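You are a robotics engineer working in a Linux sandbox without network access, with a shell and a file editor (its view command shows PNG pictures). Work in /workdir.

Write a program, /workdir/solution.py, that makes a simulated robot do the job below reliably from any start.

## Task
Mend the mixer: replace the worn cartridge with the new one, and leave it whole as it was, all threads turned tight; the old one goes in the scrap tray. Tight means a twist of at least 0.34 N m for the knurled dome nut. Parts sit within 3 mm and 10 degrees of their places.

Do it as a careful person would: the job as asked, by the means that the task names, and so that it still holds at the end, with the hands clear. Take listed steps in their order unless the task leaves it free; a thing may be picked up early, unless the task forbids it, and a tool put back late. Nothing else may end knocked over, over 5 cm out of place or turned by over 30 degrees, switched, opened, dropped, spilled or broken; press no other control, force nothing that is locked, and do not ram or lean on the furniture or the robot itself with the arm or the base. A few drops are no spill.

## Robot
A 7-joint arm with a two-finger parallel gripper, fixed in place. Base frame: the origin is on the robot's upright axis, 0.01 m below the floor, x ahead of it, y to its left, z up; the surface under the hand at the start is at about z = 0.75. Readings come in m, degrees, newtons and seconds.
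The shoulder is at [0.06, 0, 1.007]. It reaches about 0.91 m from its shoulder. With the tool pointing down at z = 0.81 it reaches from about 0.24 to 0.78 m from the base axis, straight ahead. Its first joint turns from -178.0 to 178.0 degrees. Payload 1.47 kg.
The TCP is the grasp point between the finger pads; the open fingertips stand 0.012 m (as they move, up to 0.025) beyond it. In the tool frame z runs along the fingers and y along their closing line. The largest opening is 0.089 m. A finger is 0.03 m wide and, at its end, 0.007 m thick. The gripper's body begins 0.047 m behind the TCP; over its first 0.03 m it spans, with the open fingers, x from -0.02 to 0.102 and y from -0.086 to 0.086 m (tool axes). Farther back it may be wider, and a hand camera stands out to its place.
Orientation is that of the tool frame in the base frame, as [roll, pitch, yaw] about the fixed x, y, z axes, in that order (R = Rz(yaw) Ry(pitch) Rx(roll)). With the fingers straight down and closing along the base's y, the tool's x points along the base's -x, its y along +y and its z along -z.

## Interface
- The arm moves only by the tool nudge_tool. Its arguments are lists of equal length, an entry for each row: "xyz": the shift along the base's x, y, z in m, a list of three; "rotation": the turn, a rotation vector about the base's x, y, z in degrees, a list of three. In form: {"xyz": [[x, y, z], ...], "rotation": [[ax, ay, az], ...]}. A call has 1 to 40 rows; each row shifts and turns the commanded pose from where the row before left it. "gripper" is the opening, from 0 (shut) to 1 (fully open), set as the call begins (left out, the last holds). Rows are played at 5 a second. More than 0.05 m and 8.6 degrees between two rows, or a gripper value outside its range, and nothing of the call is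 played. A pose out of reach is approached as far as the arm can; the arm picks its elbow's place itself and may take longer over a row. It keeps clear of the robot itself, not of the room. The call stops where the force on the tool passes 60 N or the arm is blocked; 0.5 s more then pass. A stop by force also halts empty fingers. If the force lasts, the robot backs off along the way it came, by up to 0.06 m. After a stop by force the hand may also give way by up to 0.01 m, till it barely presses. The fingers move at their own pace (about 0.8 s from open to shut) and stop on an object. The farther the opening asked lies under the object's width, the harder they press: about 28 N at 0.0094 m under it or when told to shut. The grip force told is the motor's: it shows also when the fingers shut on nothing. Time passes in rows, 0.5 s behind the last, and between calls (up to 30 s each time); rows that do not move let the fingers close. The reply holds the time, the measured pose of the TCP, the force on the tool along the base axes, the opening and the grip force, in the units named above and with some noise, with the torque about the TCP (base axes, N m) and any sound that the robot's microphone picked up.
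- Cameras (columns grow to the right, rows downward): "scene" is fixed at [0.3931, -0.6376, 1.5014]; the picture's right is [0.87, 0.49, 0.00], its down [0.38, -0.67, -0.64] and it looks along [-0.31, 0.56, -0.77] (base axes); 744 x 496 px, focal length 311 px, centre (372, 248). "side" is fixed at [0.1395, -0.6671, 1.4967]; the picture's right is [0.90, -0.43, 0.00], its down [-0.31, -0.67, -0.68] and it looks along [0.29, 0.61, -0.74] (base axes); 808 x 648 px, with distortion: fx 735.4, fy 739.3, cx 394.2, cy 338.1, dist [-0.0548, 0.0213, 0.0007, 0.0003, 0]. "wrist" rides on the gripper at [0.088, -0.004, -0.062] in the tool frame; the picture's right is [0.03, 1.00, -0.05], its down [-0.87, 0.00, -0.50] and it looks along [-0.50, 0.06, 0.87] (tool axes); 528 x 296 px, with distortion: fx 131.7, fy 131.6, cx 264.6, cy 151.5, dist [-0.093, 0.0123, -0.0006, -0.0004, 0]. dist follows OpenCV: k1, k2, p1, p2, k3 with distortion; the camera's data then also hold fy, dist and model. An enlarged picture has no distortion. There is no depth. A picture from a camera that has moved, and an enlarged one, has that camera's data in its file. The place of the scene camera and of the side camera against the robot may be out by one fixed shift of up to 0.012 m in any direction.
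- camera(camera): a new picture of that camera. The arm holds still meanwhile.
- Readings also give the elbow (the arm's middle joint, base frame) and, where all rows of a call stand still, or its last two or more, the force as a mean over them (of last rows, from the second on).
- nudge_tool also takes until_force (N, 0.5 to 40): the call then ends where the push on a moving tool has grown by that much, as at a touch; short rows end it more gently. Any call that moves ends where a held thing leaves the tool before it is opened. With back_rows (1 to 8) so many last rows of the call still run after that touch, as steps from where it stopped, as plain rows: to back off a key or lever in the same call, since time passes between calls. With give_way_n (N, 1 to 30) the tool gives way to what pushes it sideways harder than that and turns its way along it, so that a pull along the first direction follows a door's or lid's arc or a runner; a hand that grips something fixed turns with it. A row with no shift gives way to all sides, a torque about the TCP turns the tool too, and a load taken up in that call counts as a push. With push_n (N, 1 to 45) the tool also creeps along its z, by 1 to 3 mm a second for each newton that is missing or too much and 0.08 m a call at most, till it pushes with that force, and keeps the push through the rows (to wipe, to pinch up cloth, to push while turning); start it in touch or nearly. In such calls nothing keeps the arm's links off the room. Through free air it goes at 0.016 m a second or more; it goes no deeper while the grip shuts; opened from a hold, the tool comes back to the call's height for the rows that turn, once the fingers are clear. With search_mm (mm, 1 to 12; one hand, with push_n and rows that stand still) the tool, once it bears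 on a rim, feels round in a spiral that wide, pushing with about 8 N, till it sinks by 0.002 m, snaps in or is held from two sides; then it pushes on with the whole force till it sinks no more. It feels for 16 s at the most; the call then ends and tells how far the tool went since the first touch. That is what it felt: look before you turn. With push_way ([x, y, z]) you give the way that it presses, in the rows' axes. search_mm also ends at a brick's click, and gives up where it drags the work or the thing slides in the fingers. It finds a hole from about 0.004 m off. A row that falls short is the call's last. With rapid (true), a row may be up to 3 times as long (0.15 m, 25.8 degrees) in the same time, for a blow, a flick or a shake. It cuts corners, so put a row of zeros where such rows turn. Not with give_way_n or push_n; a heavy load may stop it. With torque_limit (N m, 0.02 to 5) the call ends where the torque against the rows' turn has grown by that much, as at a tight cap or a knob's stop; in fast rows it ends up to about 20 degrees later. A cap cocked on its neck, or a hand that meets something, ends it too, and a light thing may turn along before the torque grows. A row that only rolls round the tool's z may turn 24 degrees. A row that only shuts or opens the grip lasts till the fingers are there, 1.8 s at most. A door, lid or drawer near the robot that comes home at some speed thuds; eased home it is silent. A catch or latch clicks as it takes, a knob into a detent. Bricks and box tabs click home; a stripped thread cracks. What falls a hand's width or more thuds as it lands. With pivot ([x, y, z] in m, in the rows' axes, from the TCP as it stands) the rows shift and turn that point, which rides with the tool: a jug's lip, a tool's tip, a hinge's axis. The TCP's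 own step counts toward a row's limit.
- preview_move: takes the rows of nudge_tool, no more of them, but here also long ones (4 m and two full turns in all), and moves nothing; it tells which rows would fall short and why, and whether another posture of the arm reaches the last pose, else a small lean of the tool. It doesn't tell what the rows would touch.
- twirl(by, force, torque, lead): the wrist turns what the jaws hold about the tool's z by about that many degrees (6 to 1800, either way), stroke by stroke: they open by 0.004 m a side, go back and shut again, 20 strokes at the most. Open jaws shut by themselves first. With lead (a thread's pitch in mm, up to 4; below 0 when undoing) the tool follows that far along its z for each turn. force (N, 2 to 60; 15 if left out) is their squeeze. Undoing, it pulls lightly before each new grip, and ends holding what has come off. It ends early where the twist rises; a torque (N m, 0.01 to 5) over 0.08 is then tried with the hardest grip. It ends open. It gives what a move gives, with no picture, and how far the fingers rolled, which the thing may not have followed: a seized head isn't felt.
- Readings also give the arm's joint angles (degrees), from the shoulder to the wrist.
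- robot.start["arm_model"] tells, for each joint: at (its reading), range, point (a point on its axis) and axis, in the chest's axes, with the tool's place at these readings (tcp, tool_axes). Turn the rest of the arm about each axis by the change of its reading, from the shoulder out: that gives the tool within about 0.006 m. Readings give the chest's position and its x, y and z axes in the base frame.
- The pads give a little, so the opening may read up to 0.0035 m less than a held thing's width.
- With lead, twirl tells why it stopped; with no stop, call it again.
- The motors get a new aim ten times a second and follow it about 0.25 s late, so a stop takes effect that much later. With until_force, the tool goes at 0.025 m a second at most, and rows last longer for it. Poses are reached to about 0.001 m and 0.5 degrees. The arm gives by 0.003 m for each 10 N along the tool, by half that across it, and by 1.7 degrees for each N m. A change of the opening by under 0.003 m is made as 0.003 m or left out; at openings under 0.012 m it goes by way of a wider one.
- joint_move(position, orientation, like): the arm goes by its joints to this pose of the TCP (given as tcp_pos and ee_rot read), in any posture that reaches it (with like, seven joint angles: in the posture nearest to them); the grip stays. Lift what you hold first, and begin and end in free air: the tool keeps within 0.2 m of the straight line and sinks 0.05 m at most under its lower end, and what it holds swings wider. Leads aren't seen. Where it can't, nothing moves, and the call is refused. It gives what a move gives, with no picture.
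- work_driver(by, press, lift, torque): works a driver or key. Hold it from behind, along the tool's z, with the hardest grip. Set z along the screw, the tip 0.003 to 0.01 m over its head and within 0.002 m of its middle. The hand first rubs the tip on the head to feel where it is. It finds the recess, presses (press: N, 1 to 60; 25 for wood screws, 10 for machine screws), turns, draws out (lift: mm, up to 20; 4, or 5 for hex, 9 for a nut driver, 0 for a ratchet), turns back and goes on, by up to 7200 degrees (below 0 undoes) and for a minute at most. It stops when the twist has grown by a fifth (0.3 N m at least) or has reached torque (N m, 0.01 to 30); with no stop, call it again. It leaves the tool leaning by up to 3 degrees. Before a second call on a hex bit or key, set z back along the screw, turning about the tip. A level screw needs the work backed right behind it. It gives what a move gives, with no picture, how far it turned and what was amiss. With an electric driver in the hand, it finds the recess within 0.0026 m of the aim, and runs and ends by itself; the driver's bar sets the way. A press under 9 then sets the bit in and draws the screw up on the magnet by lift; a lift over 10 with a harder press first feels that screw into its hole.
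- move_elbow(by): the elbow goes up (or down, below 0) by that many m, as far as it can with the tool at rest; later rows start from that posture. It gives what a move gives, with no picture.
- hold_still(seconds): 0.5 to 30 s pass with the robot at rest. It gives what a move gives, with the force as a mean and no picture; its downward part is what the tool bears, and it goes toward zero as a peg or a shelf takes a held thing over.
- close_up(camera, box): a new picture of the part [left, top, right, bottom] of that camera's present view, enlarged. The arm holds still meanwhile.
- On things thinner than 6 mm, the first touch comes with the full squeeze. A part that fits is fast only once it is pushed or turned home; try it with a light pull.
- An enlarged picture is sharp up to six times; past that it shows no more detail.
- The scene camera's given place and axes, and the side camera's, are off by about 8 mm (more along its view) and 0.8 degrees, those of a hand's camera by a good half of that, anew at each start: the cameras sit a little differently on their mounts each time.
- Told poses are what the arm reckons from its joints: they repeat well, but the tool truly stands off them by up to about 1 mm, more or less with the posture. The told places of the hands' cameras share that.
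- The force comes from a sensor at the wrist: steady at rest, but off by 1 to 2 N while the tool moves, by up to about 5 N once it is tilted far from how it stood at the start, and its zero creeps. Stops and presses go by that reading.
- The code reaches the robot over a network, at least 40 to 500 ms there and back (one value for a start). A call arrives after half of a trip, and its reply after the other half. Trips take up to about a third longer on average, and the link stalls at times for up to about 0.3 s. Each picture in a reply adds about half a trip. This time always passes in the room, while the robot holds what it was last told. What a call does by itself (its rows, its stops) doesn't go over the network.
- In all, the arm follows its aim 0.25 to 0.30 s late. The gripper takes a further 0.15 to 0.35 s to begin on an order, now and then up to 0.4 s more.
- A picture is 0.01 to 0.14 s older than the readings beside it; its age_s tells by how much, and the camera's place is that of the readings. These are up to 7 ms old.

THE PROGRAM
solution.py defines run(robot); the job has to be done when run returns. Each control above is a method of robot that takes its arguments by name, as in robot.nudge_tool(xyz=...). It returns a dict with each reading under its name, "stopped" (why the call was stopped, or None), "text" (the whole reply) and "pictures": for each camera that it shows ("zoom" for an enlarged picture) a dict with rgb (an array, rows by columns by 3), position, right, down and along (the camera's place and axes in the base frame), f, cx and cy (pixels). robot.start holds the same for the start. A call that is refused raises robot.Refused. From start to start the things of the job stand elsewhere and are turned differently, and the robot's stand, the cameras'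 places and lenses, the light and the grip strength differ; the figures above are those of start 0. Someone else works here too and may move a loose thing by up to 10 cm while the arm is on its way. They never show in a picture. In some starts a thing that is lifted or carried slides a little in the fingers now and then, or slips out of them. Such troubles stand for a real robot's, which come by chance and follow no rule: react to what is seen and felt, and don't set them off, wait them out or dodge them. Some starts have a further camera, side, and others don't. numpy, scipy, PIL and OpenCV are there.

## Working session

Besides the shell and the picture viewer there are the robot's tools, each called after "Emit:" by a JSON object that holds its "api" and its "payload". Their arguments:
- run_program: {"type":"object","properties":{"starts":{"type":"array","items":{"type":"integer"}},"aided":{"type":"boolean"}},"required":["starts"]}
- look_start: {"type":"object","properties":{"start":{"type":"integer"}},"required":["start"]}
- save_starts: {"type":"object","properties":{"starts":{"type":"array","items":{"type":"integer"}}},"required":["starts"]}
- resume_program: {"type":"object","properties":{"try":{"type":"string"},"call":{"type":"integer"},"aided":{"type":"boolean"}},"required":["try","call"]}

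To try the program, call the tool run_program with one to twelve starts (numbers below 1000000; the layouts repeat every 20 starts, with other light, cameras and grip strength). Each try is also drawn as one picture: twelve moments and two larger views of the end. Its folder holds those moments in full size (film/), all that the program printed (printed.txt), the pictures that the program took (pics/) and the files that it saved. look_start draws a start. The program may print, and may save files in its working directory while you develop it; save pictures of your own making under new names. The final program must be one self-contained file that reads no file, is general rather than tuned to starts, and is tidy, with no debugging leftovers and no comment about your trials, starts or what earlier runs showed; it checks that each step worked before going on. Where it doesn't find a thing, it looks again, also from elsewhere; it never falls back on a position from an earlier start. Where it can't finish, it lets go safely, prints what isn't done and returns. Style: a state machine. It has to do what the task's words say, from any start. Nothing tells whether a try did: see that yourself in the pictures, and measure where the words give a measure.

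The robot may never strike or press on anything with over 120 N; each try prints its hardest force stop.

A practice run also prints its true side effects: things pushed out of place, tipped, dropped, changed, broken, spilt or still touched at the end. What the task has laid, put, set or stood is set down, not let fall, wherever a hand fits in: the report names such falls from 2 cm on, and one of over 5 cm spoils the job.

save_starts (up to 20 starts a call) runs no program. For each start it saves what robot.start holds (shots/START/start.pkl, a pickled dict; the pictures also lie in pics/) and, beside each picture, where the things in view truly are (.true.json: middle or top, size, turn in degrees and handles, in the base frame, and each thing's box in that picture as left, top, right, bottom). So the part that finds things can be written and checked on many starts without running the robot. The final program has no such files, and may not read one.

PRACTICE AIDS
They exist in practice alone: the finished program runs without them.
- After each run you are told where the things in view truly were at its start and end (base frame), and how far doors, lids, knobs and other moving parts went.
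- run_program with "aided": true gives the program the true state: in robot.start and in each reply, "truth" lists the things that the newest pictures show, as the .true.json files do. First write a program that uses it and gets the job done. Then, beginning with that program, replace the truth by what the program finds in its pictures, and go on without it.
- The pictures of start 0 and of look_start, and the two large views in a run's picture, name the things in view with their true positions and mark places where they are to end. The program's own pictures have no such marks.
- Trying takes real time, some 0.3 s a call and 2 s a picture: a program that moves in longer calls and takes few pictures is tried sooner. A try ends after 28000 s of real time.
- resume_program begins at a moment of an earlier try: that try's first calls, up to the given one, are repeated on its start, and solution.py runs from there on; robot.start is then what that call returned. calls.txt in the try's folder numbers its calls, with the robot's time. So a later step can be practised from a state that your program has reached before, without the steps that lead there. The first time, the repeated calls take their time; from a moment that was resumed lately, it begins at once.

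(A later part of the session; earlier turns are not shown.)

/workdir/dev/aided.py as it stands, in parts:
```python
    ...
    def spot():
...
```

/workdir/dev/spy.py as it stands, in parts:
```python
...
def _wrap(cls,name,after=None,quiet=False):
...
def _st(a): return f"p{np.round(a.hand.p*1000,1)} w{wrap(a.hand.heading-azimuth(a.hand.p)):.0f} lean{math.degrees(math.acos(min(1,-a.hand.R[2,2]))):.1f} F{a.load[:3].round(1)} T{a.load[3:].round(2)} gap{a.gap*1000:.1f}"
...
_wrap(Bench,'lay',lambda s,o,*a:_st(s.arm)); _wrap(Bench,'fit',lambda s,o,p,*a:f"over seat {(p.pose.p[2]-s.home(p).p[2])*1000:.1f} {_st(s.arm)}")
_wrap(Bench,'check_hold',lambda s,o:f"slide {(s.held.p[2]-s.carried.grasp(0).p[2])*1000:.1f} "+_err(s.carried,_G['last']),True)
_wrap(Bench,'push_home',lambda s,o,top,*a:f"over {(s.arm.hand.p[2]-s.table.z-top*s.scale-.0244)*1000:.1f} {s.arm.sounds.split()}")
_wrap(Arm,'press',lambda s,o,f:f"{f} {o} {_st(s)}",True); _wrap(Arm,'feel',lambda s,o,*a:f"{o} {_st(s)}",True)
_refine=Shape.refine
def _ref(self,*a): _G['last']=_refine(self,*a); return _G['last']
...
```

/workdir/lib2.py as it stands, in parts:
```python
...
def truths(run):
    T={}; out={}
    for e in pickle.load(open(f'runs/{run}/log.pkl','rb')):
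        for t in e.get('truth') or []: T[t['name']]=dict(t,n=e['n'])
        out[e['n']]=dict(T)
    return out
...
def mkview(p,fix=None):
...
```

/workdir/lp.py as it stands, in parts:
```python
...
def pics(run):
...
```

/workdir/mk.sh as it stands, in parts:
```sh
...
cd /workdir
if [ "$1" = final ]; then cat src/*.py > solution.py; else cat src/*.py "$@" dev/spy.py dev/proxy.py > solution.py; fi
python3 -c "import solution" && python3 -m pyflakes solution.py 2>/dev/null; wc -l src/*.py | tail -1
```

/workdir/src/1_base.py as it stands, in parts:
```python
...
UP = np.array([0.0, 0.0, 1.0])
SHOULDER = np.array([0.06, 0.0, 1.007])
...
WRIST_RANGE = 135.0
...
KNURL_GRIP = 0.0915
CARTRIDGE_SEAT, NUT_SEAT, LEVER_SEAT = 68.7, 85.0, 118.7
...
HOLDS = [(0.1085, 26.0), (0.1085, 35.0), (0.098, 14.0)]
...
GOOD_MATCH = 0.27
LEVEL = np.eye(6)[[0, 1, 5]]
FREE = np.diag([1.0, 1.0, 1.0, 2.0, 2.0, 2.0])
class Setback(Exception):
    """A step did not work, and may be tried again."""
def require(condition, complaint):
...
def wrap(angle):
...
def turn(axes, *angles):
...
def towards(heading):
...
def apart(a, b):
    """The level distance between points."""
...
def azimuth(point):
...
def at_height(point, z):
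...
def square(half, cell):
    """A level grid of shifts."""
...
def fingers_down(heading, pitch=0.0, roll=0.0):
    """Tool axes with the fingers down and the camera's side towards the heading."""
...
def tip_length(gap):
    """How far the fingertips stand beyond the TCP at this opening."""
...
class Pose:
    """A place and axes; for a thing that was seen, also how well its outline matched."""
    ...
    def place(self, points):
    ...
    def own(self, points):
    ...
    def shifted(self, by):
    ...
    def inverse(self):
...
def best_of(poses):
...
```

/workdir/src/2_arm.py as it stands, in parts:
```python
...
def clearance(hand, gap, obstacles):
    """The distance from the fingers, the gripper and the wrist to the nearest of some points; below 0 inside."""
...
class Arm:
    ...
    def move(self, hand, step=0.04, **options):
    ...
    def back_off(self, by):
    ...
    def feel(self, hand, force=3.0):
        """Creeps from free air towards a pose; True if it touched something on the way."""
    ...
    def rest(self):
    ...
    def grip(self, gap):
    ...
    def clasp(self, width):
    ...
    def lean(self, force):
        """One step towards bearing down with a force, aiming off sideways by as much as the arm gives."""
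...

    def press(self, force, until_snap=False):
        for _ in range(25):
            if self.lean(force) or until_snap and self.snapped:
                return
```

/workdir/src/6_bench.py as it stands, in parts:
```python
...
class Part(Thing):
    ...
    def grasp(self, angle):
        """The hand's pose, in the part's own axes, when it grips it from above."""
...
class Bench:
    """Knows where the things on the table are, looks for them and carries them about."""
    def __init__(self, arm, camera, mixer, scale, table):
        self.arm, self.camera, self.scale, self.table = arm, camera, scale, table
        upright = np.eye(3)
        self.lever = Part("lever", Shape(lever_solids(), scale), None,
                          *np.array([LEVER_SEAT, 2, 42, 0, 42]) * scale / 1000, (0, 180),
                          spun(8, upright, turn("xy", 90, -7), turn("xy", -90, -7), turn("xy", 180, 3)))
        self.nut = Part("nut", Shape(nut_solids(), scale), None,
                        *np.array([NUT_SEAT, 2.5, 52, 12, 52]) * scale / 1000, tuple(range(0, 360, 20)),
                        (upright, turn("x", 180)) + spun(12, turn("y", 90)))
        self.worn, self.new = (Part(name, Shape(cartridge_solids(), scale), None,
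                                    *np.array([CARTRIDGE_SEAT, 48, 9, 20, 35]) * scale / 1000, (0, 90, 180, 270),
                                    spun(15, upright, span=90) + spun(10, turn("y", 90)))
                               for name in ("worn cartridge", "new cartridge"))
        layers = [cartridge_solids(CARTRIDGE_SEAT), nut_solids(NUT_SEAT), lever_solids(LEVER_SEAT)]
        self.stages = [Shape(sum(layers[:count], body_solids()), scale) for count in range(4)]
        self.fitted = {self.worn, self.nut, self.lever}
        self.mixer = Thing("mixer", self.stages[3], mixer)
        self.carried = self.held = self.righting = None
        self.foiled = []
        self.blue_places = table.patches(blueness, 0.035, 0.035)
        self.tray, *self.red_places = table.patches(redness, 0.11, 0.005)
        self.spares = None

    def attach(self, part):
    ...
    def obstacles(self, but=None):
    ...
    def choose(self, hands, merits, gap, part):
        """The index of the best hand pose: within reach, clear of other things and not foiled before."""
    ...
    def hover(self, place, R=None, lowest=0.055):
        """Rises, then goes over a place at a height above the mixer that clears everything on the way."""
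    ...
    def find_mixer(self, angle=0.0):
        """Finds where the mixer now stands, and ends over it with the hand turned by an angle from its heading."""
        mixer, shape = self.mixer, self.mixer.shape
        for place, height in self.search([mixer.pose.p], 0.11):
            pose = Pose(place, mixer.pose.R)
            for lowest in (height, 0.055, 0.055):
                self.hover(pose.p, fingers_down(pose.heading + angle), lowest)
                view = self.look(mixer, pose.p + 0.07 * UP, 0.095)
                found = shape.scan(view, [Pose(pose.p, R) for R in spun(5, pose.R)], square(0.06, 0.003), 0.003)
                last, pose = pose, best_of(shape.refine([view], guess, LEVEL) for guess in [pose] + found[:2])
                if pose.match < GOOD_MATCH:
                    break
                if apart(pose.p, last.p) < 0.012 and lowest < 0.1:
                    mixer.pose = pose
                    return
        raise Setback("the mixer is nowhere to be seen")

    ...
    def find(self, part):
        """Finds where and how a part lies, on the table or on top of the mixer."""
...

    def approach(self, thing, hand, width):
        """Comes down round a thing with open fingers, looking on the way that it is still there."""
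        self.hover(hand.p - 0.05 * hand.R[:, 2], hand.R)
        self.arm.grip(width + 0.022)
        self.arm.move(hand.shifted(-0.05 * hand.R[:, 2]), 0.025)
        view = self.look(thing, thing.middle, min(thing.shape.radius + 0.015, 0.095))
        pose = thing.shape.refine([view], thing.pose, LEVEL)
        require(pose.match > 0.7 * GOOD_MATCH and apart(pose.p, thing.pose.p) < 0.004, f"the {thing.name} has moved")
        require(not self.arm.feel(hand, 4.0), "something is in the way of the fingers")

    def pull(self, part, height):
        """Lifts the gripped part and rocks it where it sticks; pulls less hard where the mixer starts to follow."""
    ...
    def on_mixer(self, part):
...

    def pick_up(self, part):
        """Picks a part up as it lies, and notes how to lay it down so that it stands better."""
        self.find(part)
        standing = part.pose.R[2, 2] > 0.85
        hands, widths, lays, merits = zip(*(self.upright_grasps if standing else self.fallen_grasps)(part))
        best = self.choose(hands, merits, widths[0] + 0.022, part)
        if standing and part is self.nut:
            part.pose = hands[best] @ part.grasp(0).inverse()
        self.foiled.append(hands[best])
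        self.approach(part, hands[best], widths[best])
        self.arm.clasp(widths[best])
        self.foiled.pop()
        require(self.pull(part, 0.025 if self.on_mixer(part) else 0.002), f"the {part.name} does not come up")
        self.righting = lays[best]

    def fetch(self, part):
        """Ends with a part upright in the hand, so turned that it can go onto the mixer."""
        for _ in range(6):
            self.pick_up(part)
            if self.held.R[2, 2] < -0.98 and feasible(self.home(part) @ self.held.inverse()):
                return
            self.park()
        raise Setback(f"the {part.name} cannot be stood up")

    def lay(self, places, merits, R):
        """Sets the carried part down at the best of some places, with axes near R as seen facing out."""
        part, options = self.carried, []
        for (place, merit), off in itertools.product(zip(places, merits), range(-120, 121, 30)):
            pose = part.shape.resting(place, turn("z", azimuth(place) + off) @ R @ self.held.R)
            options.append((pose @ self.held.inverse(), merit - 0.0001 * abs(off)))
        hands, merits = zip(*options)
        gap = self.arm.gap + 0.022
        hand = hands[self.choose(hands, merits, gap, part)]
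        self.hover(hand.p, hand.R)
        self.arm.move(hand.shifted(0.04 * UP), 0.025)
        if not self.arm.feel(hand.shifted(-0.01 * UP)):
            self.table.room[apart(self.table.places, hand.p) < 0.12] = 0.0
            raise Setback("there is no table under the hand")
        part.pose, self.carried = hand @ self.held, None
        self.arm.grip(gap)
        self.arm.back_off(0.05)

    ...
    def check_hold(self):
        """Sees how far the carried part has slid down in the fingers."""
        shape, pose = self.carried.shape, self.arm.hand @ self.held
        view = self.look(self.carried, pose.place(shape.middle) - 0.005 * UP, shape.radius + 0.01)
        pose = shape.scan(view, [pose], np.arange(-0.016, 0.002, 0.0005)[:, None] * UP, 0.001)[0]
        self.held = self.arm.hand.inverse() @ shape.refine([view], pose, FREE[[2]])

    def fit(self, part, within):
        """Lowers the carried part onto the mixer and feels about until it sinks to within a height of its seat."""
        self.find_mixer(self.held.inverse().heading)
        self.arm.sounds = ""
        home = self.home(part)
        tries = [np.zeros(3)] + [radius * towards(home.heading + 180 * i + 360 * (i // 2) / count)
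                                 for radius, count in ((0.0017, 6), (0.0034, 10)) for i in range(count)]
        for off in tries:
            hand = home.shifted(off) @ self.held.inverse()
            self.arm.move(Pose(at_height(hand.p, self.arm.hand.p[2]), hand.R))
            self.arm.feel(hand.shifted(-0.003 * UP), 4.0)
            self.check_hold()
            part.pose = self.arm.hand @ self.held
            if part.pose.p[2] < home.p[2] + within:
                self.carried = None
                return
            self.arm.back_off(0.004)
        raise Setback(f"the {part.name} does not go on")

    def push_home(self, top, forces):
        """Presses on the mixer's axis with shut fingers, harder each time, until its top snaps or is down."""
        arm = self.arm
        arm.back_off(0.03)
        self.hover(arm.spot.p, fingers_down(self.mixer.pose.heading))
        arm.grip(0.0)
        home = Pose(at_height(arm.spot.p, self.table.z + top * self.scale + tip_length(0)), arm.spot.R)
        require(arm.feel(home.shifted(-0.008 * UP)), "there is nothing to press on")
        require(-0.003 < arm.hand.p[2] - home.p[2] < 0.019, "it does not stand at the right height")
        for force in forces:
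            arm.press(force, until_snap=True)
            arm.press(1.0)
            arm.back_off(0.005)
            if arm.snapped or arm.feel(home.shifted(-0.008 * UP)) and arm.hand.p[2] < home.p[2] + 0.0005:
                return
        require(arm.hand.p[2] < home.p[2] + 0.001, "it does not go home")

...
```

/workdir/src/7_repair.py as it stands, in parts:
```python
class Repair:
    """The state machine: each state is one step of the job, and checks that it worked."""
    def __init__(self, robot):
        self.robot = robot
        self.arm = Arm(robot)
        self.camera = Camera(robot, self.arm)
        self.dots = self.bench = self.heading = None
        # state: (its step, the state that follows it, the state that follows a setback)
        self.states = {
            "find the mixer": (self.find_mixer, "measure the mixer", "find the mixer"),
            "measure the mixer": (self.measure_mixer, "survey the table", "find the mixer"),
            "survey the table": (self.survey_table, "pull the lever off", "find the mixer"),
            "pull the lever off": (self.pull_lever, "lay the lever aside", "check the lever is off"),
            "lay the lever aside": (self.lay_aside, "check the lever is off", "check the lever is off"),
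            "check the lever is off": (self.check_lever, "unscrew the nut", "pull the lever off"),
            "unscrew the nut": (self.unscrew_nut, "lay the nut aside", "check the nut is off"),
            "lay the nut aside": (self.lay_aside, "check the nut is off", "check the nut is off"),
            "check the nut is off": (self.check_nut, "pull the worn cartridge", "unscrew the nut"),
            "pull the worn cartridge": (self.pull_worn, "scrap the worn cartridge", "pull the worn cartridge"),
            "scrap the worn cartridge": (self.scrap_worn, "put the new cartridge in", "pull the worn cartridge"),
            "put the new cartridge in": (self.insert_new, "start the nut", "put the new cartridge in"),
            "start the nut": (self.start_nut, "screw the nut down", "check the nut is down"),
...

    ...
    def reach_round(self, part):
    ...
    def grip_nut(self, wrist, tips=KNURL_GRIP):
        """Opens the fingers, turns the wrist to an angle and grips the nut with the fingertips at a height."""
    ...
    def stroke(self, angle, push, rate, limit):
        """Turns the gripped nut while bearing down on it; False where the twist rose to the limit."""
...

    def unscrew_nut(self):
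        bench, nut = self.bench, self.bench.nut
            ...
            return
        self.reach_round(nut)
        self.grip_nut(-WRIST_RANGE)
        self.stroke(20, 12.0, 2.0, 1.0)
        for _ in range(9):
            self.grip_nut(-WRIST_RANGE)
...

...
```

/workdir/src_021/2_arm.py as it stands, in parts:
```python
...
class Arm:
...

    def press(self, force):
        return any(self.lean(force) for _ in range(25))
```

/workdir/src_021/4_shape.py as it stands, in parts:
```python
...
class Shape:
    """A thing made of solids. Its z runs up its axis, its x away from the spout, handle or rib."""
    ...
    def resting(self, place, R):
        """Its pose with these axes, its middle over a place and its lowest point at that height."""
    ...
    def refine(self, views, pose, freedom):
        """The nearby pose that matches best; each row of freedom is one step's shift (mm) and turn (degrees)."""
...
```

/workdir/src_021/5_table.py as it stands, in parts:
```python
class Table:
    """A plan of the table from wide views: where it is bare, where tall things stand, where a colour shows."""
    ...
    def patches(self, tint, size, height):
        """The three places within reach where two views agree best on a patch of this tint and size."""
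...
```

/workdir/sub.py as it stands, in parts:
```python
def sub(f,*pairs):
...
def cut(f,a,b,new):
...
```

```bash
cd /workdir && python3 - <<'E'
from sub import *
sub('src/2_arm.py',
('''    def press(self, force, until_snap=False):
        for _ in range(25):
            if self.lean(force) or until_snap and self.snapped:
                return
''','''    def press(self, force):
        for _ in range(25):
            if self.lean(force):
                return

    def push(self, force):
        """Presses up to a force, or till something snaps or the arm can give no more, and eases off again."""
        try:
            for _ in range(25):
                if self.lean(force) or self.snapped:
                    break
        except Setback:
            self.rest()
        self.press(1.0)
'''))
sub('src/6_bench.py',
("*np.array([LEVER_SEAT, 2, 42, 0, 42]) * scale / 1000, (0, 180),","*np.array([LEVER_SEAT, 2, 42, 0, 42]) * scale / 1000, (0, 20, -20, 180, 160, 200),"),
('''            arm.press(force, until_snap=True)
            arm.press(1.0)
''','''            arm.push(force)
'''),
('''        mixer, shape = self.mixer, self.mixer.shape
        for place''','''        def doubt(pose):
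            return abs(wrap(pose.heading - mixer.pose.heading)) / 1500 - pose.match

        mixer, shape = self.mixer, self.mixer.shape
        for place'''),
('''                last, pose = pose, best_of(shape.refine([view], guess, LEVEL) for guess in [pose] + found[:2])
''','''                found = [shape.refine([view], guess, LEVEL) for guess in [pose] + sorted(found, key=doubt)[:2]]
                last, pose = pose, min(found, key=doubt)
'''),
('''    def approach(self, thing, hand, width):
        """Comes down round a thing with open fingers, looking on the way that it is still there."""
''','''    def approach(self, thing, hand, width, slack=0.0):
        """Comes down round a thing with open fingers, looking on the way that it is still there."""
'''),
("        self.arm.grip(width + 0.022)\n        self.arm.move(hand.shifted(-0.05","        self.arm.grip(width + 0.015)\n        self.arm.move(hand.shifted(-0.05"),
('''        require(not self.arm.feel(hand, 4.0), "something is in the way of the fingers")
''','''        if self.arm.feel(hand, 4.0):
            require(self.arm.hand.p[2] < hand.p[2] + slack, "something is in the way of the fingers")
            self.arm.back_off(0.002)
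'''),
('''        """Sees how far the carried part has slid down in the fingers."""
''','''        """Sees how far the carried part has slid down in the fingers; False if it no longer sits straight."""
'''),
('''        self.held = self.arm.hand.inverse() @ shape.refine([view], pose, FREE[[2]])
''','''        pose = shape.refine([view], pose, FREE[[2]])
        if pose.match < 0.6 * GOOD_MATCH:
            return False
        self.held = self.arm.hand.inverse() @ pose
        return True
'''),
("            self.check_hold()\n","            straight = self.check_hold()\n"),
('''            self.arm.back_off(0.004)
        raise''','''            self.arm.back_off(0.004)
            require(straight, f"the {part.name} has turned in the fingers")
        raise'''),
('''        self.arm.move(hand.shifted(0.04 * UP), 0.025)
        if not self.arm.feel(hand.shifted(-0.01 * UP)):
            self.table.room[apart(self.table.places, hand.p) < 0.12] = 0.0
            raise Setback("there is no table under the hand")
''','''        self.arm.move(hand.shifted(1.5 * part.shape.radius * UP), 0.025)
        if not self.arm.feel(hand.shifted(-0.01 * UP)):
            self.table.room[apart(self.table.places, hand.p) < 0.12] = 0.0
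            raise Setback("there is no table under the hand")
        droop = self.arm.hand.p[2] - hand.p[2]
        if part is self.lever and droop > 0.012:
            hand = hand.shifted(droop * towards((hand @ self.held).heading))
            self.arm.feel(hand, 10.0)
'''))
cut('src/6_bench.py','    def pick_up(self','    def fetch','''    def rakes(self, part):
        """Where leaning fingers can be set down beyond a part, to draw it nearer over bare table."""
        points, hub = part.pose.place(part.shape.points), part.pose.place(0.015 * UP)
        if points[:, 2].min() > self.table.z + 0.008 or min(apart(hub, self.tray), apart(hub, self.spares)) < 0.07:
            return
        for heading, pitch in itertools.product(azimuth(hub) + np.array([0, -25, 25, -50, 50]), (20, 35, 50)):
            lane, R = Pose(at_height(hub, self.table.z), turn("z", heading)), fingers_down(heading, pitch)
            ahead, aside, _ = lane.own(points).T
            tips = lane.place(np.array([ahead[np.abs(aside) < 0.025].max() + 0.02, 0.0, 0.005 + 0.015 * R[2, 0]]))
            if self.table.room.flat[apart(self.table.places, hub - 0.05 * towards(heading)).argmin()] > 0.025:
                yield Pose(tips - tip_length(0) * R[:, 2], R)

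    def rake(self, part, hand):
        self.hover(hand.p, hand.R)
        self.arm.grip(0.015)
        self.arm.move(hand.shifted(0.06 * UP), 0.025)
        require(not self.arm.feel(hand), "something is in the way of the fingers")
        self.arm.feel(hand.shifted(-0.065 * towards(hand.heading)), 6.0)
        part.pose = part.pose.shifted(0.8 * (self.arm.hand.p - hand.p))
        self.arm.move(self.arm.spot.shifted(0.01 * towards(hand.heading)))

    def pick_up(self, part):
        """Picks a part up as it lies, and notes how to lay it down so that it stands better."""
        self.find(part)
        standing = part.pose.R[2, 2] > 0.85
        hands, widths, lays, merits = zip(*(self.upright_grasps if standing else self.fallen_grasps)(part))
        rakes = tuple(self.rakes(part))
        best = self.choose(hands + rakes, merits + (-0.065,) * len(rakes), widths[0] + 0.015, part)
        self.foiled.append((hands + rakes)[best])
        if best >= len(hands):
            self.rake(part, self.foiled[-1])
            raise Setback(f"the {part.name} first had to be drawn to where it can be gripped")
        if standing and part is self.nut:
            part.pose = hands[best] @ part.grasp(0).inverse()
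        self.approach(part, hands[best], widths[best], 0.011 if standing else 0.006)
        self.arm.clasp(widths[best])
        self.foiled.pop()
        require(self.pull(part, 0.025 if self.on_mixer(part) else 0.002), f"the {part.name} does not come up")
        self.righting = lays[best]

''')
sub('src/7_repair.py',
('''        self.reach_round(nut)
        self.grip_nut(-WRIST_RANGE)
        self.stroke(20, 12.0, 2.0, 1.0)
''','''        self.reach_round(nut)
        require(any(self.loosen(*hold) for hold in [(KNURL_GRIP, 12.0)] + HOLDS[:2]), "it sits too tight")
'''),
('''    def unscrew_nut(self):''','''    def loosen(self, tips, push):
        """Turns the nut a little while holding the mixer down by it, and tries whether it then runs freely."""
        self.grip_nut(-WRIST_RANGE, tips)
        self.stroke(16, push, 2.0, 1.0)
        self.grip_nut(-WRIST_RANGE)
        return self.stroke(24, 8.0, 3.0, 0.12)

    def unscrew_nut(self):'''))
sub('dev/spy.py',("""lambda s,o:f"slide""","""lambda s,o:f"{o} slide"""),("_refine=Shape.refine","""_wrap(Bench,'rake'); _wrap(Arm,'push',lambda s,o,f:f"{f} {_st(s)}",True)
_wrap(Bench,'choose',lambda s,o,h,m,g,p:f"{o} of {len(h)} merit {m[o]:.3f} clear {clearance(h[o],g,s.obstacles(p)):.3f} r {apart(h[o].p,SHOULDER):.2f}",True)
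_refine=Shape.refine"""))
E
cat > mkr.py <<'E'
"""mkr.py RUN CALL STATE: dev build that resumes in a state with the bench rebuilt from that run's log"""
import sys,os,pickle,base64,zlib
from lib2 import *
run,call,state=sys.argv[1],int(sys.argv[2]),sys.argv[3]
P=pics(run); T=truths(run)[call]; T0=truths(run)[45]
L=pickle.load(open(f'runs/{run}/log.pkl','rb'))
x0=next(e['extra'] for e in L if 's' in e.get('extra',{})); x=L[call]['extra']
views=[mkview(p) for p in P if p['e']['call']=='camera' and p['e']['tag']=='survey_table'][-4:]
t=Table(views,Pose(*x0['mixer']))
D=dict(room=t.room.astype(np.float16),obstacles=t.obstacles,blue=t.patches(blueness,.035,.035),red=t.patches(redness,.11,.005),x0=x0,x=x,T={k:v.get('centre') or v['top'] for k,v in T.items()},spares=T0['new cartridge']['centre'])
open('dev/res.py','w').write(f'''
import pickle,base64,zlib
_D=pickle.loads(zlib.decompress(base64.b64decode({base64.b64encode(zlib.compress(pickle.dumps(D)))!r})))
def _resume(robot):
    job=Repair(robot); x,x0=_D['x'],_D['x0']; job.camera.fix=x['fix']
    t=Table.__new__(Table); t.z=x0['mixer'][0][2]; t.places=x0['mixer'][0]+square(0.66,Table.CELL); t.room=_D['room'].astype(float); t.obstacles=_D['obstacles']
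    t.patches=lambda tint,*a:_D['blue'] if tint is blueness else _D['red']
    job.bench=b=Bench(job.arm,job.camera,Pose(*x['mixer']),x['s'],t); job.heading=Pose(*x0['mixer']).heading; b.spares=np.array(_D['spares'])
    b.fitted=set()
    for p,n in ((b.worn,'worn cartridge'),(b.new,'new cartridge'),(b.nut,'knurled dome nut'),(b.lever,'mixer lever')):
        c=np.array(_D['T'].get(n,b.mixer.pose.p+.1*UP))
        if apart(c,b.mixer.pose.p)<.04 and c[2]>t.z+.08: b.attach(p)
        else: p.pose=p.shape.resting(at_height(c,t.z),np.eye(3))
    b.mixer.shape=b.stages[len(b.fitted)]
    return job
def run(robot):
    job=_resume(robot)
    if '_prep' in globals(): _prep(job)
    job.run({state!r})
''')
os.system('./mk.sh dev/res.py '+' '.join(sys.argv[4:]))
E
python3 mkr.py 023_start12 425 "put the lever on"
```

```text
 1381 total
```

Emit:
{"api": "resume_program", "payload": {"try": "023_start12", "call": 425, "aided": true}}

```text
start 12: the program ran to its end; ended at 3046 s after 673 calls; force stops 0; side effects: none; picture: runs/024_start12/film.png
truly, at the start (base frame, m): mixer body middle [0.479, 0.465, 0.781], turned -51.0 degrees; new cartridge middle [0.325, 0.428, 0.773], turned 68.0 degrees; knurled dome nut middle [0.504, 0.485, 0.835], turned -51.0 degrees; mixer lever middle [0.479, 0.465, 0.871], turned -51.0 degrees; fct scrap top [0.674, 0.097, 0.74], turned -36.0 degrees; white spares tray middle [0.308, 0.422, 0.741], turned -36.0 degrees; scrap tray middle [0.674, 0.097, 0.747], turned -36.0 degrees
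truly, at the end (base frame, m): mixer body middle [0.481, 0.465, 0.781], turned -52.0 degrees; new cartridge middle [0.505, 0.484, 0.836], turned -52.0 degrees; knurled dome nut middle [0.506, 0.484, 0.835], turned 31.0 degrees; mixer lever middle [0.481, 0.465, 0.871], turned -52.0 degrees; worn cartridge middle [0.671, 0.095, 0.773], turned -81.0 degrees; fct scrap top [0.674, 0.097, 0.74], turned -36.0 degrees; mixer leaflet middle [0.677, 0.573, 0.861], turned -43.0 degrees; white spares tray middle [0.308, 0.422, 0.741], turned -36.0 degrees
Could not put the lever on: the lever first had to be drawn to where it can be gripped.
Could not put the lever on: it slipped out of the fingers.
Could not put the lever on: the lever is nowhere to be seen.
Could not put the lever on: the lever is nowhere to be seen.
Could not put the lever on: the lever is nowhere to be seen.
Could not put the lever on: the lever is nowhere to be seen.
The mixer is mended, and the worn cartridge lies in the scrap tray.
calls 673 wall 2451
```

```bash
cd /workdir && grep -v "press = " runs/024_start12/trace.txt | cut -c1-160 | awk '/examine = False/{n++; if(n>26) next} {print}' | head -120; python3 moved.py runs/024_start12 | cut -c1-150; python3 - <<'E'
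import sys; sys.path.insert(0,'/workdir')
from lib2 import *
T=truths('024_start12'); last=None
for n in sorted(T):
    t=T[n].get('mixer lever')
    if t and (last is None or np.linalg.norm(np.subtract(t['centre'],last))>0.008): print(n,t); last=t['centre']
E
```

```text
   1 fit_lever 
   1   find lever
   9       examine = True first 0.31 lever m0.32 at [696.9 281.  754. ] h-136.8 tilt92 ERR [ 2.2 -0.2 -6.3] yaw-92 truetilt90
   9     choose = 4 of 17 merit -0.065 clear 0.034 r 0.74
   9   rake lever
  13       feel = False p[729.4 312.  769.5] w0 lean50.0 F[-0.   0.1  0. ] T[ 0.02 -0.01  0.01] gap15.2
  14       feel = False p[670.8 284.3 768.8] w0 lean50.0 F[ 0.1 -0.1  0.4] T[0.01 0.03 0.03] gap15.2
  15   !! fit_lever: the lever first had to be drawn to where it can be gripped gap 0.0152 F [-0.  -0.   0.1  0.  -0.  -0. ]
  15 recover 
  17 fit_lever 
  17   find lever
  26       examine = True first 0.30 lever m0.34 at [648.1 259.9 756. ] h-129.4 tilt90 ERR [ 1.8 -1.5 -5.1] yaw-90 truetilt90
  26     choose = 0 of 17 merit 0.000 clear 0.026 r 0.67
  31       feel = True p[658.  312.7 762.3] w23 lean0.2 F[-0.6 -0.4  0.7] T[ 0.05 -0.05  0.01] gap20.7
  32     approach = lever m0.21 d[-0.4 -0.8  0. ] p[657.9 312.7 764.4] w23 lean0.1 F[-0.1 -0.1  0.1] T[ 0.03 -0.02  0.01] gap20.7
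  34     pull = True p[659.1 313.2 769.5] w23 lean0.1 F[-0.2  0.1 -1. ] T[ 0.05 -0.04  0.01] gap6.7
  34   lay 
  34       choose = 4 of 540 merit 0.091 clear 0.032 r 0.60
  36     !! lay: it slipped out of the fingers gap 0.0 F [ 0.7  1.7  2.6 -0.4 -0.1  0.2]
  36 recover 
  38 fit_lever 
  38   find lever
  63       examine = False first 0.34 [0.449 0.437 0.757] m0.12
  67       examine = False first 0.31 [0.49  0.446 0.757] m0.10
  71       examine = False first 0.28 [0.435 0.423 0.757] m0.09
  86       examine = False first 0.48 [0.46  0.443 0.757] m0.05
  90       examine = False first 0.31 [0.485 0.474 0.87 ] m0.03
 155       examine = False first 0.29 [0.174 0.751 0.757] m0.11
 173     !! find: the lever is nowhere to be seen gap 0.0888 F [-0.6  0.4  0.2  0.  -0.   0. ]
 173 recover 
 175 fit_lever 
 175   find lever
 198       examine = False first 0.33 [0.491 0.447 0.757] m0.09
 202       examine = False first 0.29 [0.437 0.424 0.757] m0.14
 217       examine = False first 0.49 [0.464 0.436 0.754] m0.21
 221       examine = False first 0.30 [0.485 0.474 0.87 ] m0.03
 286       examine = False first 0.29 [0.174 0.751 0.757] m0.10
 304     !! find: the lever is nowhere to be seen gap 0.0888 F [-0.6  0.2  0.3 -0.  -0.   0. ]
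 304 recover 
 306 fit_lever 
 306   find lever
 327       examine = False first 0.27 [0.713 0.143 0.754] m0.23
 334       examine = False first 0.35 [0.453 0.436 0.757] m0.14
 338       examine = False first 0.34 [0.491 0.446 0.757] m0.12
 353       examine = False first 0.46 [0.463 0.444 0.757] m0.09
 357       examine = False first 0.30 [0.485 0.474 0.87 ] m0.01
 422       examine = False first 0.29 [0.174 0.75  0.757] m0.12
 440     !! find: the lever is nowhere to be seen gap 0.0888 F [-0.7  0.6  0.7 -0.1 -0.   0. ]
 440 recover 
 442 fit_lever 
 442   find lever
 465       examine = False first 0.34 [0.491 0.446 0.757] m0.09
 469       examine = False first 0.30 [0.446 0.43  0.757] m0.11
 478       examine = False first 0.27 [0.554 0.482 0.757] m0.18
 489       examine = False first 0.46 [0.462 0.436 0.754] m0.18
 493       examine = False first 0.29 [0.485 0.474 0.87 ] m0.01
 558       examine = False first 0.28 [0.174 0.751 0.757] m0.09
 576     !! find: the lever is nowhere to be seen gap 0.0888 F [-0.6  0.6  0.5 -0.1  0.   0. ]
 576 recover 
 578 fit_lever 
 578   find lever
 601       examine = False first 0.34 [0.491 0.447 0.757] m0.11
 605       examine = False first 0.30 [0.446 0.431 0.757] m0.10
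 609       examine = True first 0.30 lever m0.33 at [494.1 400.5 775.1] h100.7 tilt90 ERR [ 1.8  0.4 -1.1] yaw-89 truetilt90
 609     choose = 0 of 2 merit 0.000 clear 0.008 r 0.59
 614       feel = False p[528.1 362.2 770.7] w-117 lean0.2 F[-0.2 -0.1  0.1] T[ 0.03 -0.01  0.  ] gap20.7
 614     approach = lever m0.40 d[-2.1  2.2  0. ] p[528.1 362.2 770.7] w-117 lean0.2 F[-0.2 -0.1  0.1] T[ 0.03 -0.01  0.  ] gap20.7
 616     pull = True p[528.4 362.5 774.3] w-117 lean0.2 F[-0.2 -0.  -0.8] T[-0.04 -0.02  0.  ] gap6.7
 616   lay 
 616       choose = 4 of 540 merit 0.091 clear 0.036 r 0.60
 620       feel = True p[593.2 282.9 760.3] w0 lean50.0 F[-0.2 -0.1  2. ] T[ 0.02 -0.03  0.01] gap6.7
 622     = p[610.9 250.1 793.1] w4 lean50.1 F[ 0.2 -0.1  1. ] T[-0.03  0.03  0.03] gap28.9
 622   find lever
 631       examine = True first 0.44 lever m0.50 at [566.9 244.6 735.4] h-121.5 tilt0 ERR [ 1.5 -0.3 -0.1] yaw0 truetilt0
 631     choose = 1 of 21 merit -0.006 clear 0.034 r 0.56
 636       feel = False p[567.2 244.8 760.8] w-127 lean0.1 F[-0.   0.2  0.3] T[-0.07  0.04 -0.01] gap55.5
 636     approach = lever m0.57 d[-0.6  1.   0. ] p[567.2 244.8 760.8] w-127 lean0.1 F[-0.   0.2  0.3] T[-0.07  0.04 -0.01] gap55.5
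 638     pull = True p[567.7 245.6 764.4] w-127 lean0.1 F[-0.2  0.3 -0.6] T[-0.08  0.02 -0.01] gap40.7
 638   fit lever 0.007
 641       find_mixer = mixer m0.43 at [507.4 485.2 737.1] h37.9 tilt0 ERR [1.3 0.7 1.5] yaw-0 truetilt0
 643       feel = True p[507.5 486.1 880.2] w11 lean0.1 F[-0.4  0.5  1. ] T[-0.07 -0.02  0.  ] gap40.7
 644       check_hold = True slide -0.5 lever m0.25 at [508.1 485.9 855.5] h38.2 tilt0 ERR [2.1 1.2 1. ] yaw-1 truetilt0
 644     = over seat 2.4 p[507.5 486.1 880.2] w11 lean0.1 F[-0.4  0.5  1. ] T[-0.07 -0.02  0.  ] gap40.7
 651   push_home 0.1472
 656       feel = True p[508.2 485.7 906.7] w-9 lean0.1 F[-0.3  0.2  0.6] T[-0.04 -0.03 -0.01] gap0.0
 667       push = 46.0 p[507.8 485.7 905.6] w-9 lean0.1 F[0.2 0.4 0.7] T[-0.02  0.   -0.01] gap0.0
 668     = over 5.6 ['snap']
 669 inspect 
 672     find_mixer = mixer m0.49 at [507.  485.  737.1] h38.0 tilt0 ERR [1.  0.5 1.5] yaw0 truetilt0
0 {'name': 'mixer lever', 'centre': [0.705, 0.315, 0.752], 'size': [0.041, 0.105, 0.035], 'yaw': -135.0, 'tilt': 90, 'foot_top_z': [0.725, 0.779], 'n': 0}
14 {'name': 'mixer lever', 'centre': [0.652, 0.296, 0.752], 'size': [0.041, 0.105, 0.035], 'yaw': -129.0, 'tilt': 90, 'foot_top_z': [0.725, 0.779], 'n': 14}
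35 {'name': 'mixer lever', 'centre': [0.651, 0.295, 0.924], 'size': [0.041, 0.105, 0.035], 'yaw': -133.0, 'tilt': 91, 'foot_top_z': [0.897, 0.951], 'n': 35}
36 {'name': 'mixer lever', 'centre': [0.51, 0.381, 0.766], 'size': [0.041, 0.105, 0.035], 'yaw': 98.0, 'tilt': 90, 'foot_top_z': [0.731, 0.801], 'n': 36}
37 {'name': 'mixer lever', 'centre': [0.515, 0.375, 0.763], 'size': [0.041, 0.105, 0.035], 'yaw': 100.0, 'tilt': 90, 'foot_top_z': [0.724, 0.803], 'n': 37}
617 {'name': 'mixer lever', 'centre': [0.518, 0.376, 0.929], 'size': [0.041, 0.105, 0.035], 'yaw': 99.0, 'tilt': 93, 'foot_top_z': [0.889, 0.969], 'n': 617}
618 {'name': 'mixer lever', 'centre': [0.576, 0.275, 0.927], 'size': [0.041, 0.105, 0.035], 'yaw': 147.0, 'tilt': 43, 'foot_top_z': [0.884, 0.971], 'n': 618}
619 {'name': 'mixer lever', 'centre': [0.576, 0.276, 0.841], 'size': [0.041, 0.105, 0.035], 'yaw': 147.0, 'tilt': 44, 'foot_top_z': [0.797, 0.885], 'n': 619}
620 {'name': 'mixer lever', 'centre': [0.577, 0.276, 0.752], 'size': [0.041, 0.105, 0.035], 'yaw': 147.0, 'tilt': 44, 'foot_top_z': [0.708, 0.795], 'n': 620}
622 {'name': 'mixer lever', 'centre': [0.588, 0.252, 0.765], 'size': [0.041, 0.105, 0.035], 'yaw': 113.0, 'tilt': 21, 'foot_top_z': [0.733, 0.797], 'n': 622}
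623 {'name': 'mixer lever', 'centre': [0.582, 0.272, 0.753], 'size': [0.041, 0.105, 0.035], 'yaw': 148.0, 'tilt': 0, 'foot_top_z': [0.736, 0.77], 'n': 623}
639 {'name': 'mixer lever', 'centre': [0.583, 0.272, 0.928], 'size': [0.041, 0.105, 0.035], 'yaw': 149.0, 'tilt': 0, 'foot_top_z': [0.911, 0.946], 'n': 639}
640 {'name': 'mixer lever', 'centre': [0.481, 0.464, 0.927], 'size': [0.041, 0.105, 0.035], 'yaw': -51.0, 'tilt': 0, 'foot_top_z': [0.909, 0.945], 'n': 640}
643 {'name': 'mixer lever', 'centre': [0.481, 0.465, 0.872], 'size': [0.041, 0.105, 0.035], 'yaw': -51.0, 'tilt': 0, 'foot_top_z': [0.854, 0.89], 'n': 643}
```

```bash
cd /workdir && cat mk.sh && wc -l src/* && cat src/1_base.py src/2_arm.py
```

```text
#!/bin/sh
# mk.sh [extra files]: dev build with spy + proxy;  mk.sh final: plain build
cd /workdir
if [ "$1" = final ]; then cat src/*.py > solution.py; else cat src/*.py "$@" dev/spy.py dev/proxy.py > solution.py; fi
python3 -c "import solution" && python3 -m pyflakes solution.py 2>/dev/null; wc -l src/*.py | tail -1
  141 src/1_base.py
  178 src/2_arm.py
  128 src/3_view.py
  156 src/4_shape.py
   48 src/5_table.py
  417 src/6_bench.py
  313 src/7_repair.py
 1381 total
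"""Mends a mixer tap: lever and nut off, worn cartridge to the scrap tray, new one in, nut and lever back on."""

import copy
import itertools
import math
from collections import Counter
from dataclasses import dataclass

import cv2
import numpy as np
from scipy import ndimage, optimize
from scipy.spatial import ConvexHull
from scipy.spatial.transform import Rotation

UP = np.array([0.0, 0.0, 1.0])
SHOULDER = np.array([0.06, 0.0, 1.007])
ARM_LENGTH = 0.703
HAND_LENGTH = 0.247
FULL_GAP = 0.0888
WRIST_RANGE = 135.0
TABLE_HEIGHT = 0.745

DOT_SPACING = 0.008
CAP_TOP = 0.1472
STEM_TOP = 0.1369
KNURL_GRIP = 0.0915
CARTRIDGE_SEAT, NUT_SEAT, LEVER_SEAT = 68.7, 85.0, 118.7
THREAD_PITCH = 0.0015
THREAD_LENGTH = 0.0045
TIGHT = 0.34
HARDEST_PUSH = 46.0

# Ways to hold the mixer down by its nut while that is turned hard: the fingertips' height and the push.
HOLDS = [(0.1085, 26.0), (0.1085, 35.0), (0.098, 14.0)]

# The hand's turn and its offset from the lever's cap for each picture that measures the mixer.
LOOKOUTS = [(0, 0.0, 0.0, 0.14), (0, -0.06, 0.0, 0.11), (0, -0.02, 0.06, 0.055), (0, -0.02, -0.06, 0.05),
            (110, 0.0, 0.0, 0.05), (110, -0.03, 0.0, 0.19), (-110, -0.03, 0.0, 0.19), (-110, 0.0, 0.0, 0.05),
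            (0, 0.0, 0.0, 0.05)]

GOOD_MATCH = 0.27
LEVEL = np.eye(6)[[0, 1, 5]]
FREE = np.diag([1.0, 1.0, 1.0, 2.0, 2.0, 2.0])


class Setback(Exception):
    """A step did not work, and may be tried again."""


def require(condition, complaint):
    if not condition:
        raise Setback(complaint)


def wrap(angle):
    return (angle + 180.0) % 360.0 - 180.0


def turn(axes, *angles):
    return Rotation.from_euler(axes, angles if len(axes) > 1 else angles[0], degrees=True).as_matrix()


def twist(vector):
    return Rotation.from_rotvec(vector, degrees=True).as_matrix()


def unit(vectors):
    return vectors / (np.linalg.norm(vectors, axis=-1, keepdims=True) + 1e-12)


def bearing(vector):
    return math.degrees(math.atan2(vector[1], vector[0]))


def towards(heading):
    return turn("z", heading)[:, 0]


def apart(a, b):
    """The level distance between points."""
    return np.linalg.norm((a - b)[..., :2], axis=-1)


def azimuth(point):
    return bearing(point - SHOULDER)


def at_height(point, z):
    return np.array([point[0], point[1], z])


def polar(angle, radius, z):
    return at_height(SHOULDER, z) + radius * towards(angle)


def square(half, cell):
    """A level grid of shifts."""
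    steps = np.arange(-half, half + cell / 2, cell)
    return np.stack(np.meshgrid(steps, steps, [0.0], indexing="ij"), -1)[:, :, 0]


def fingers_down(heading, pitch=0.0, roll=0.0):
    """Tool axes with the fingers down and the camera's side towards the heading."""
    return turn("z", heading) @ np.diag([1.0, -1.0, -1.0]) @ turn("yx", pitch, roll)


def tip_length(gap):
    """How far the fingertips stand beyond the TCP at this opening."""
    return float(np.interp(gap, [0.0, 0.02, 0.034, 0.05, 0.07, FULL_GAP],
                           [0.0244, 0.0246, 0.0240, 0.0223, 0.0181, 0.0117]))


@dataclass
class Pose:
    """A place and axes; for a thing that was seen, also how well its outline matched."""
    p: np.ndarray
    R: np.ndarray
    match: float = 0.0

    def place(self, points):
        return self.p + points @ self.R.T

    def own(self, points):
        return (points - self.p) @ self.R

    def shifted(self, by):
        return Pose(self.p + by, self.R)

    def inverse(self):
        return Pose(-self.p @ self.R, self.R.T)

    def __matmul__(self, other):
        return Pose(self.place(other.p), self.R @ other.R)

    @property
    def heading(self):
        return bearing(self.R[:, 0])


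def best_of(poses):
    return max(poses, key=lambda pose: pose.match)


def overreach(hand):
    """By how much a pose of the hand lies farther out than the arm reaches."""
    wrist = hand.p - HAND_LENGTH * hand.R[:, 2]
    return apart(wrist, SHOULDER) - math.sqrt(ARM_LENGTH ** 2 - (wrist[2] - SHOULDER[2]) ** 2)


def facing(hand):
    """The heading of a hand, whatever its lean."""
    return bearing([hand.R[0, 0] - hand.R[1, 1], hand.R[1, 0] + hand.R[0, 1]])


def feasible(hand):
    wrist = hand.p - HAND_LENGTH * hand.R[:, 2]
    turned = abs(wrap(facing(hand) - azimuth(wrist)))
    return overreach(hand) < 0 and apart(wrist, SHOULDER) > 0.2 and turned < WRIST_RANGE + 10


def clearance(hand, gap, obstacles):
    """The distance from the fingers, the gripper and the wrist to the nearest of some points; below 0 inside."""
    points = hand.own(obstacles[apart(obstacles, hand.p) < 0.3])[:, None]
    middles = [[0.0, 0.0, -0.012], [0.042, 0.0, -0.077], [0.0, 0.0, -0.19]]
    halves = [[0.015, gap / 2 + 0.015, 0.035], [0.064, 0.086, 0.03], [0.05, 0.06, 0.11]]
    return np.min((np.abs(points - middles) - halves).max(-1), initial=1.0)


def way(start, end, step=0.04):
    """Poses along a straight line, kept within reach and never turning the wrist through its end."""
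    angles = []
    for hand in (start, end):
        heading = facing(hand)
        lean = Rotation.from_matrix(fingers_down(heading).T @ hand.R).as_rotvec(degrees=True)
        angles.append(np.r_[azimuth(hand.p) + wrap(heading - azimuth(hand.p)), lean])
    span = angles[1] - angles[0]
    rows = max(np.linalg.norm(end.p - start.p) / step, (abs(span[0]) + np.linalg.norm(span[1:])) / 8.2, 1)
    nearest = min(0.33, apart(start.p, SHOULDER), apart(end.p, SHOULDER))
    poses = []
    for share in np.linspace(0, 1, math.ceil(rows) + 1)[1:]:
        p, angle = start.p + share * (end.p - start.p), angles[0] + share * span
        hand = Pose(p, fingers_down(angle[0]) @ twist(angle[1:]))
        outward = max(nearest - apart(p, SHOULDER), 0) - max(overreach(hand), 0)
        poses.append(hand.shifted(outward * towards(azimuth(p))))
    longest = np.linalg.norm(np.diff([hand.p for hand in [start] + poses], axis=0), axis=1).max()
    return poses if longest < 0.049 or step < 0.01 else way(start, end, 0.7 * step)


class Arm:
    """Absolute moves, grips and presses on top of nudge_tool.

    hand is the measured pose, spot the one it is meant to have, aim the one that it is told.
    """

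    def __init__(self, robot):
        self.robot, self.model = robot, robot.start["arm_model"]
        self.sounds = ""
        self.holding = 0.0
        self.zero = np.zeros(6)
        self._read(robot.start)
        self.aim = self.spot = self.hand

    def _read(self, reply):
        self.hand = Pose(np.array(reply["tcp_pos"], float), turn("xyz", *reply["ee_rot"]))
        self.gap, self.joints = reply["finger_gap"], reply["joint angles"]
        self.load = np.r_[reply.get("mean force", reply["contact_force"]), reply["wrist_torque"]] - self.zero
        self.stopped = reply["stopped"] or next((key for key in reply if key.startswith("out of reach")), "")
        self.sounds += f" {reply.get('heard', '')}"

    @property
    def snapped(self):
        """Whether a catch was heard to take, and not to let go since."""
        return self.sounds.rfind("snap") > self.sounds.rfind("pop")

    def _play(self, poses, settle=2, **options):
        """Plays the poses; False if the touch or twist that was asked for ended them early."""
        poses = poses + poses[-1:] * settle
        for first in range(0, len(poses), 40):
            xyz, rotation = [], []
            for pose in poses[first:first + 40]:
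                xyz.append(np.round(pose.p - self.aim.p, 4).tolist())
                rotation.append(Rotation.from_matrix(pose.R @ self.aim.R.T).as_rotvec(degrees=True).round(2).tolist())
                self.aim = Pose(self.aim.p + xyz[-1], twist(rotation[-1]) @ self.aim.R)
            self._read(self.robot.nudge_tool(xyz=xyz, rotation=rotation, **options))
            if self.stopped:
                self.aim = self.spot = Pose(self.hand.p, self.aim.R if "row's line" in self.stopped else self.hand.R)
                break
        if self.holding and (self.gap < self.holding / 2 or "left the tool" in self.stopped):
            self.holding = 0.0
            raise Setback("it slipped out of the fingers")
        require(not self.stopped or "asked" in self.stopped, self.stopped)
        return not self.stopped

    def move(self, hand, step=0.04, **options):
        if np.linalg.norm(self.load[:3]) < 1.5:
            self.aim = Pose(self.hand.p, self.aim.R)
        poses = way(self.aim, hand, step)
        self.spot = poses[-1]
        return self._play(poses, **options)

    def back_off(self, by):
        self.move(Pose(self.hand.p - by * self.spot.R[:, 2], self.spot.R), 0.015)

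    def tare(self):
        self.zero, self.load = self.zero + self.load, np.zeros(6)

    def feel(self, hand, force=3.0):
        """Creeps from free air towards a pose; True if it touched something on the way."""
        self.tare()
        return not self.move(hand, 0.0025, until_force=force)

    def swing(self, hand):
        """Goes by the joints to a pose, into the posture with the elbow up."""
        like = [azimuth(hand.p), 0, 0, 100, 0, 80, wrap(azimuth(hand.p) - hand.heading)]
        angles = Rotation.from_matrix(hand.R).as_euler("xyz", degrees=True)
        self._read(self.robot.joint_move(position=hand.p.tolist(), orientation=angles.tolist(), like=like))
        self.aim = self.spot = self.hand
        require(not self.stopped, self.stopped)

    @property
    def wrist(self):
        """How far the hand is turned from facing straight out."""
        return wrap(self.spot.heading - azimuth(self.spot.p))

    def roll(self, angle, rate=22.0, rise=0.0, settle=2, **options):
        """Turns about the tool's own axis, anticlockwise as seen from above."""
        self.spot = Pose(self.spot.p, self.spot.R @ turn("z", -angle))
        return self._play([self.aim @ Pose(-share * rise * UP, turn("z", -share * angle))
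                           for share in np.linspace(0, 1, int(abs(angle) / rate) + 2)[1:]], settle, **options)

    def rock(self):
        self._play([Pose(self.aim.p, self.aim.R @ turn("z", angle)) for angle in (3, 3, -3, -3, 0, 0)])

    def rest(self):
        self._play([self.aim], 0)

    def grip(self, gap):
        self.holding = 0.0
        self._play([self.aim], gripper=min(1.0, gap / FULL_GAP))

    def clasp(self, width):
        self.grip(0.0)
        require(max(0.85 * width - 0.004, 0.001) < self.gap < width + 0.005, "the fingers did not shut on it")
        self.holding = self.gap

    def _give(self):
        """How far the hand shifts and turns for each newton that pushes it up."""
        points, axes = np.array(self.model["point"] + [self.model["tcp"]]), np.array(self.model["axis"])
        for i, angle in enumerate(np.subtract(self.joints, self.model["at"])):
            R = twist(axes[i] * angle)
            points[i + 1:] = (points[i + 1:] - points[i]) @ R.T + points[i]
            axes[i + 1:] = axes[i + 1:] @ R.T
        shifts = np.cross(axes, points[-1] - points[:-1])
        bends = 0.0011 * shifts[:, 2]
        return bends @ shifts + 0.0003 * UP, np.degrees(bends @ axes)

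    def lean(self, force):
        """One step towards bearing down with a force, aiming off sideways by as much as the arm gives."""
        shift, tilt = self._give()
        more = np.clip(force - self.load[2], -8, 8)
        load = self.load[2] + (more if abs(force) < abs(self.load[2]) else more / 2)
        aim = at_height(self.spot.p - load * shift, self.aim.p[2] - more * shift[2])
        self._play(way(self.aim, Pose(aim, twist(-load * tilt) @ self.spot.R), 0.002), 3)
        return abs(more) < 1.5

    def press(self, force):
        for _ in range(25):
            if self.lean(force):
                return

    def push(self, force):
        """Presses up to a force, or till something snaps or the arm can give no more, and eases off again."""
        try:
            for _ in range(25):
                if self.lean(force) or self.snapped:
                    break
        except Setback:
            self.rest()
        self.press(1.0)
```

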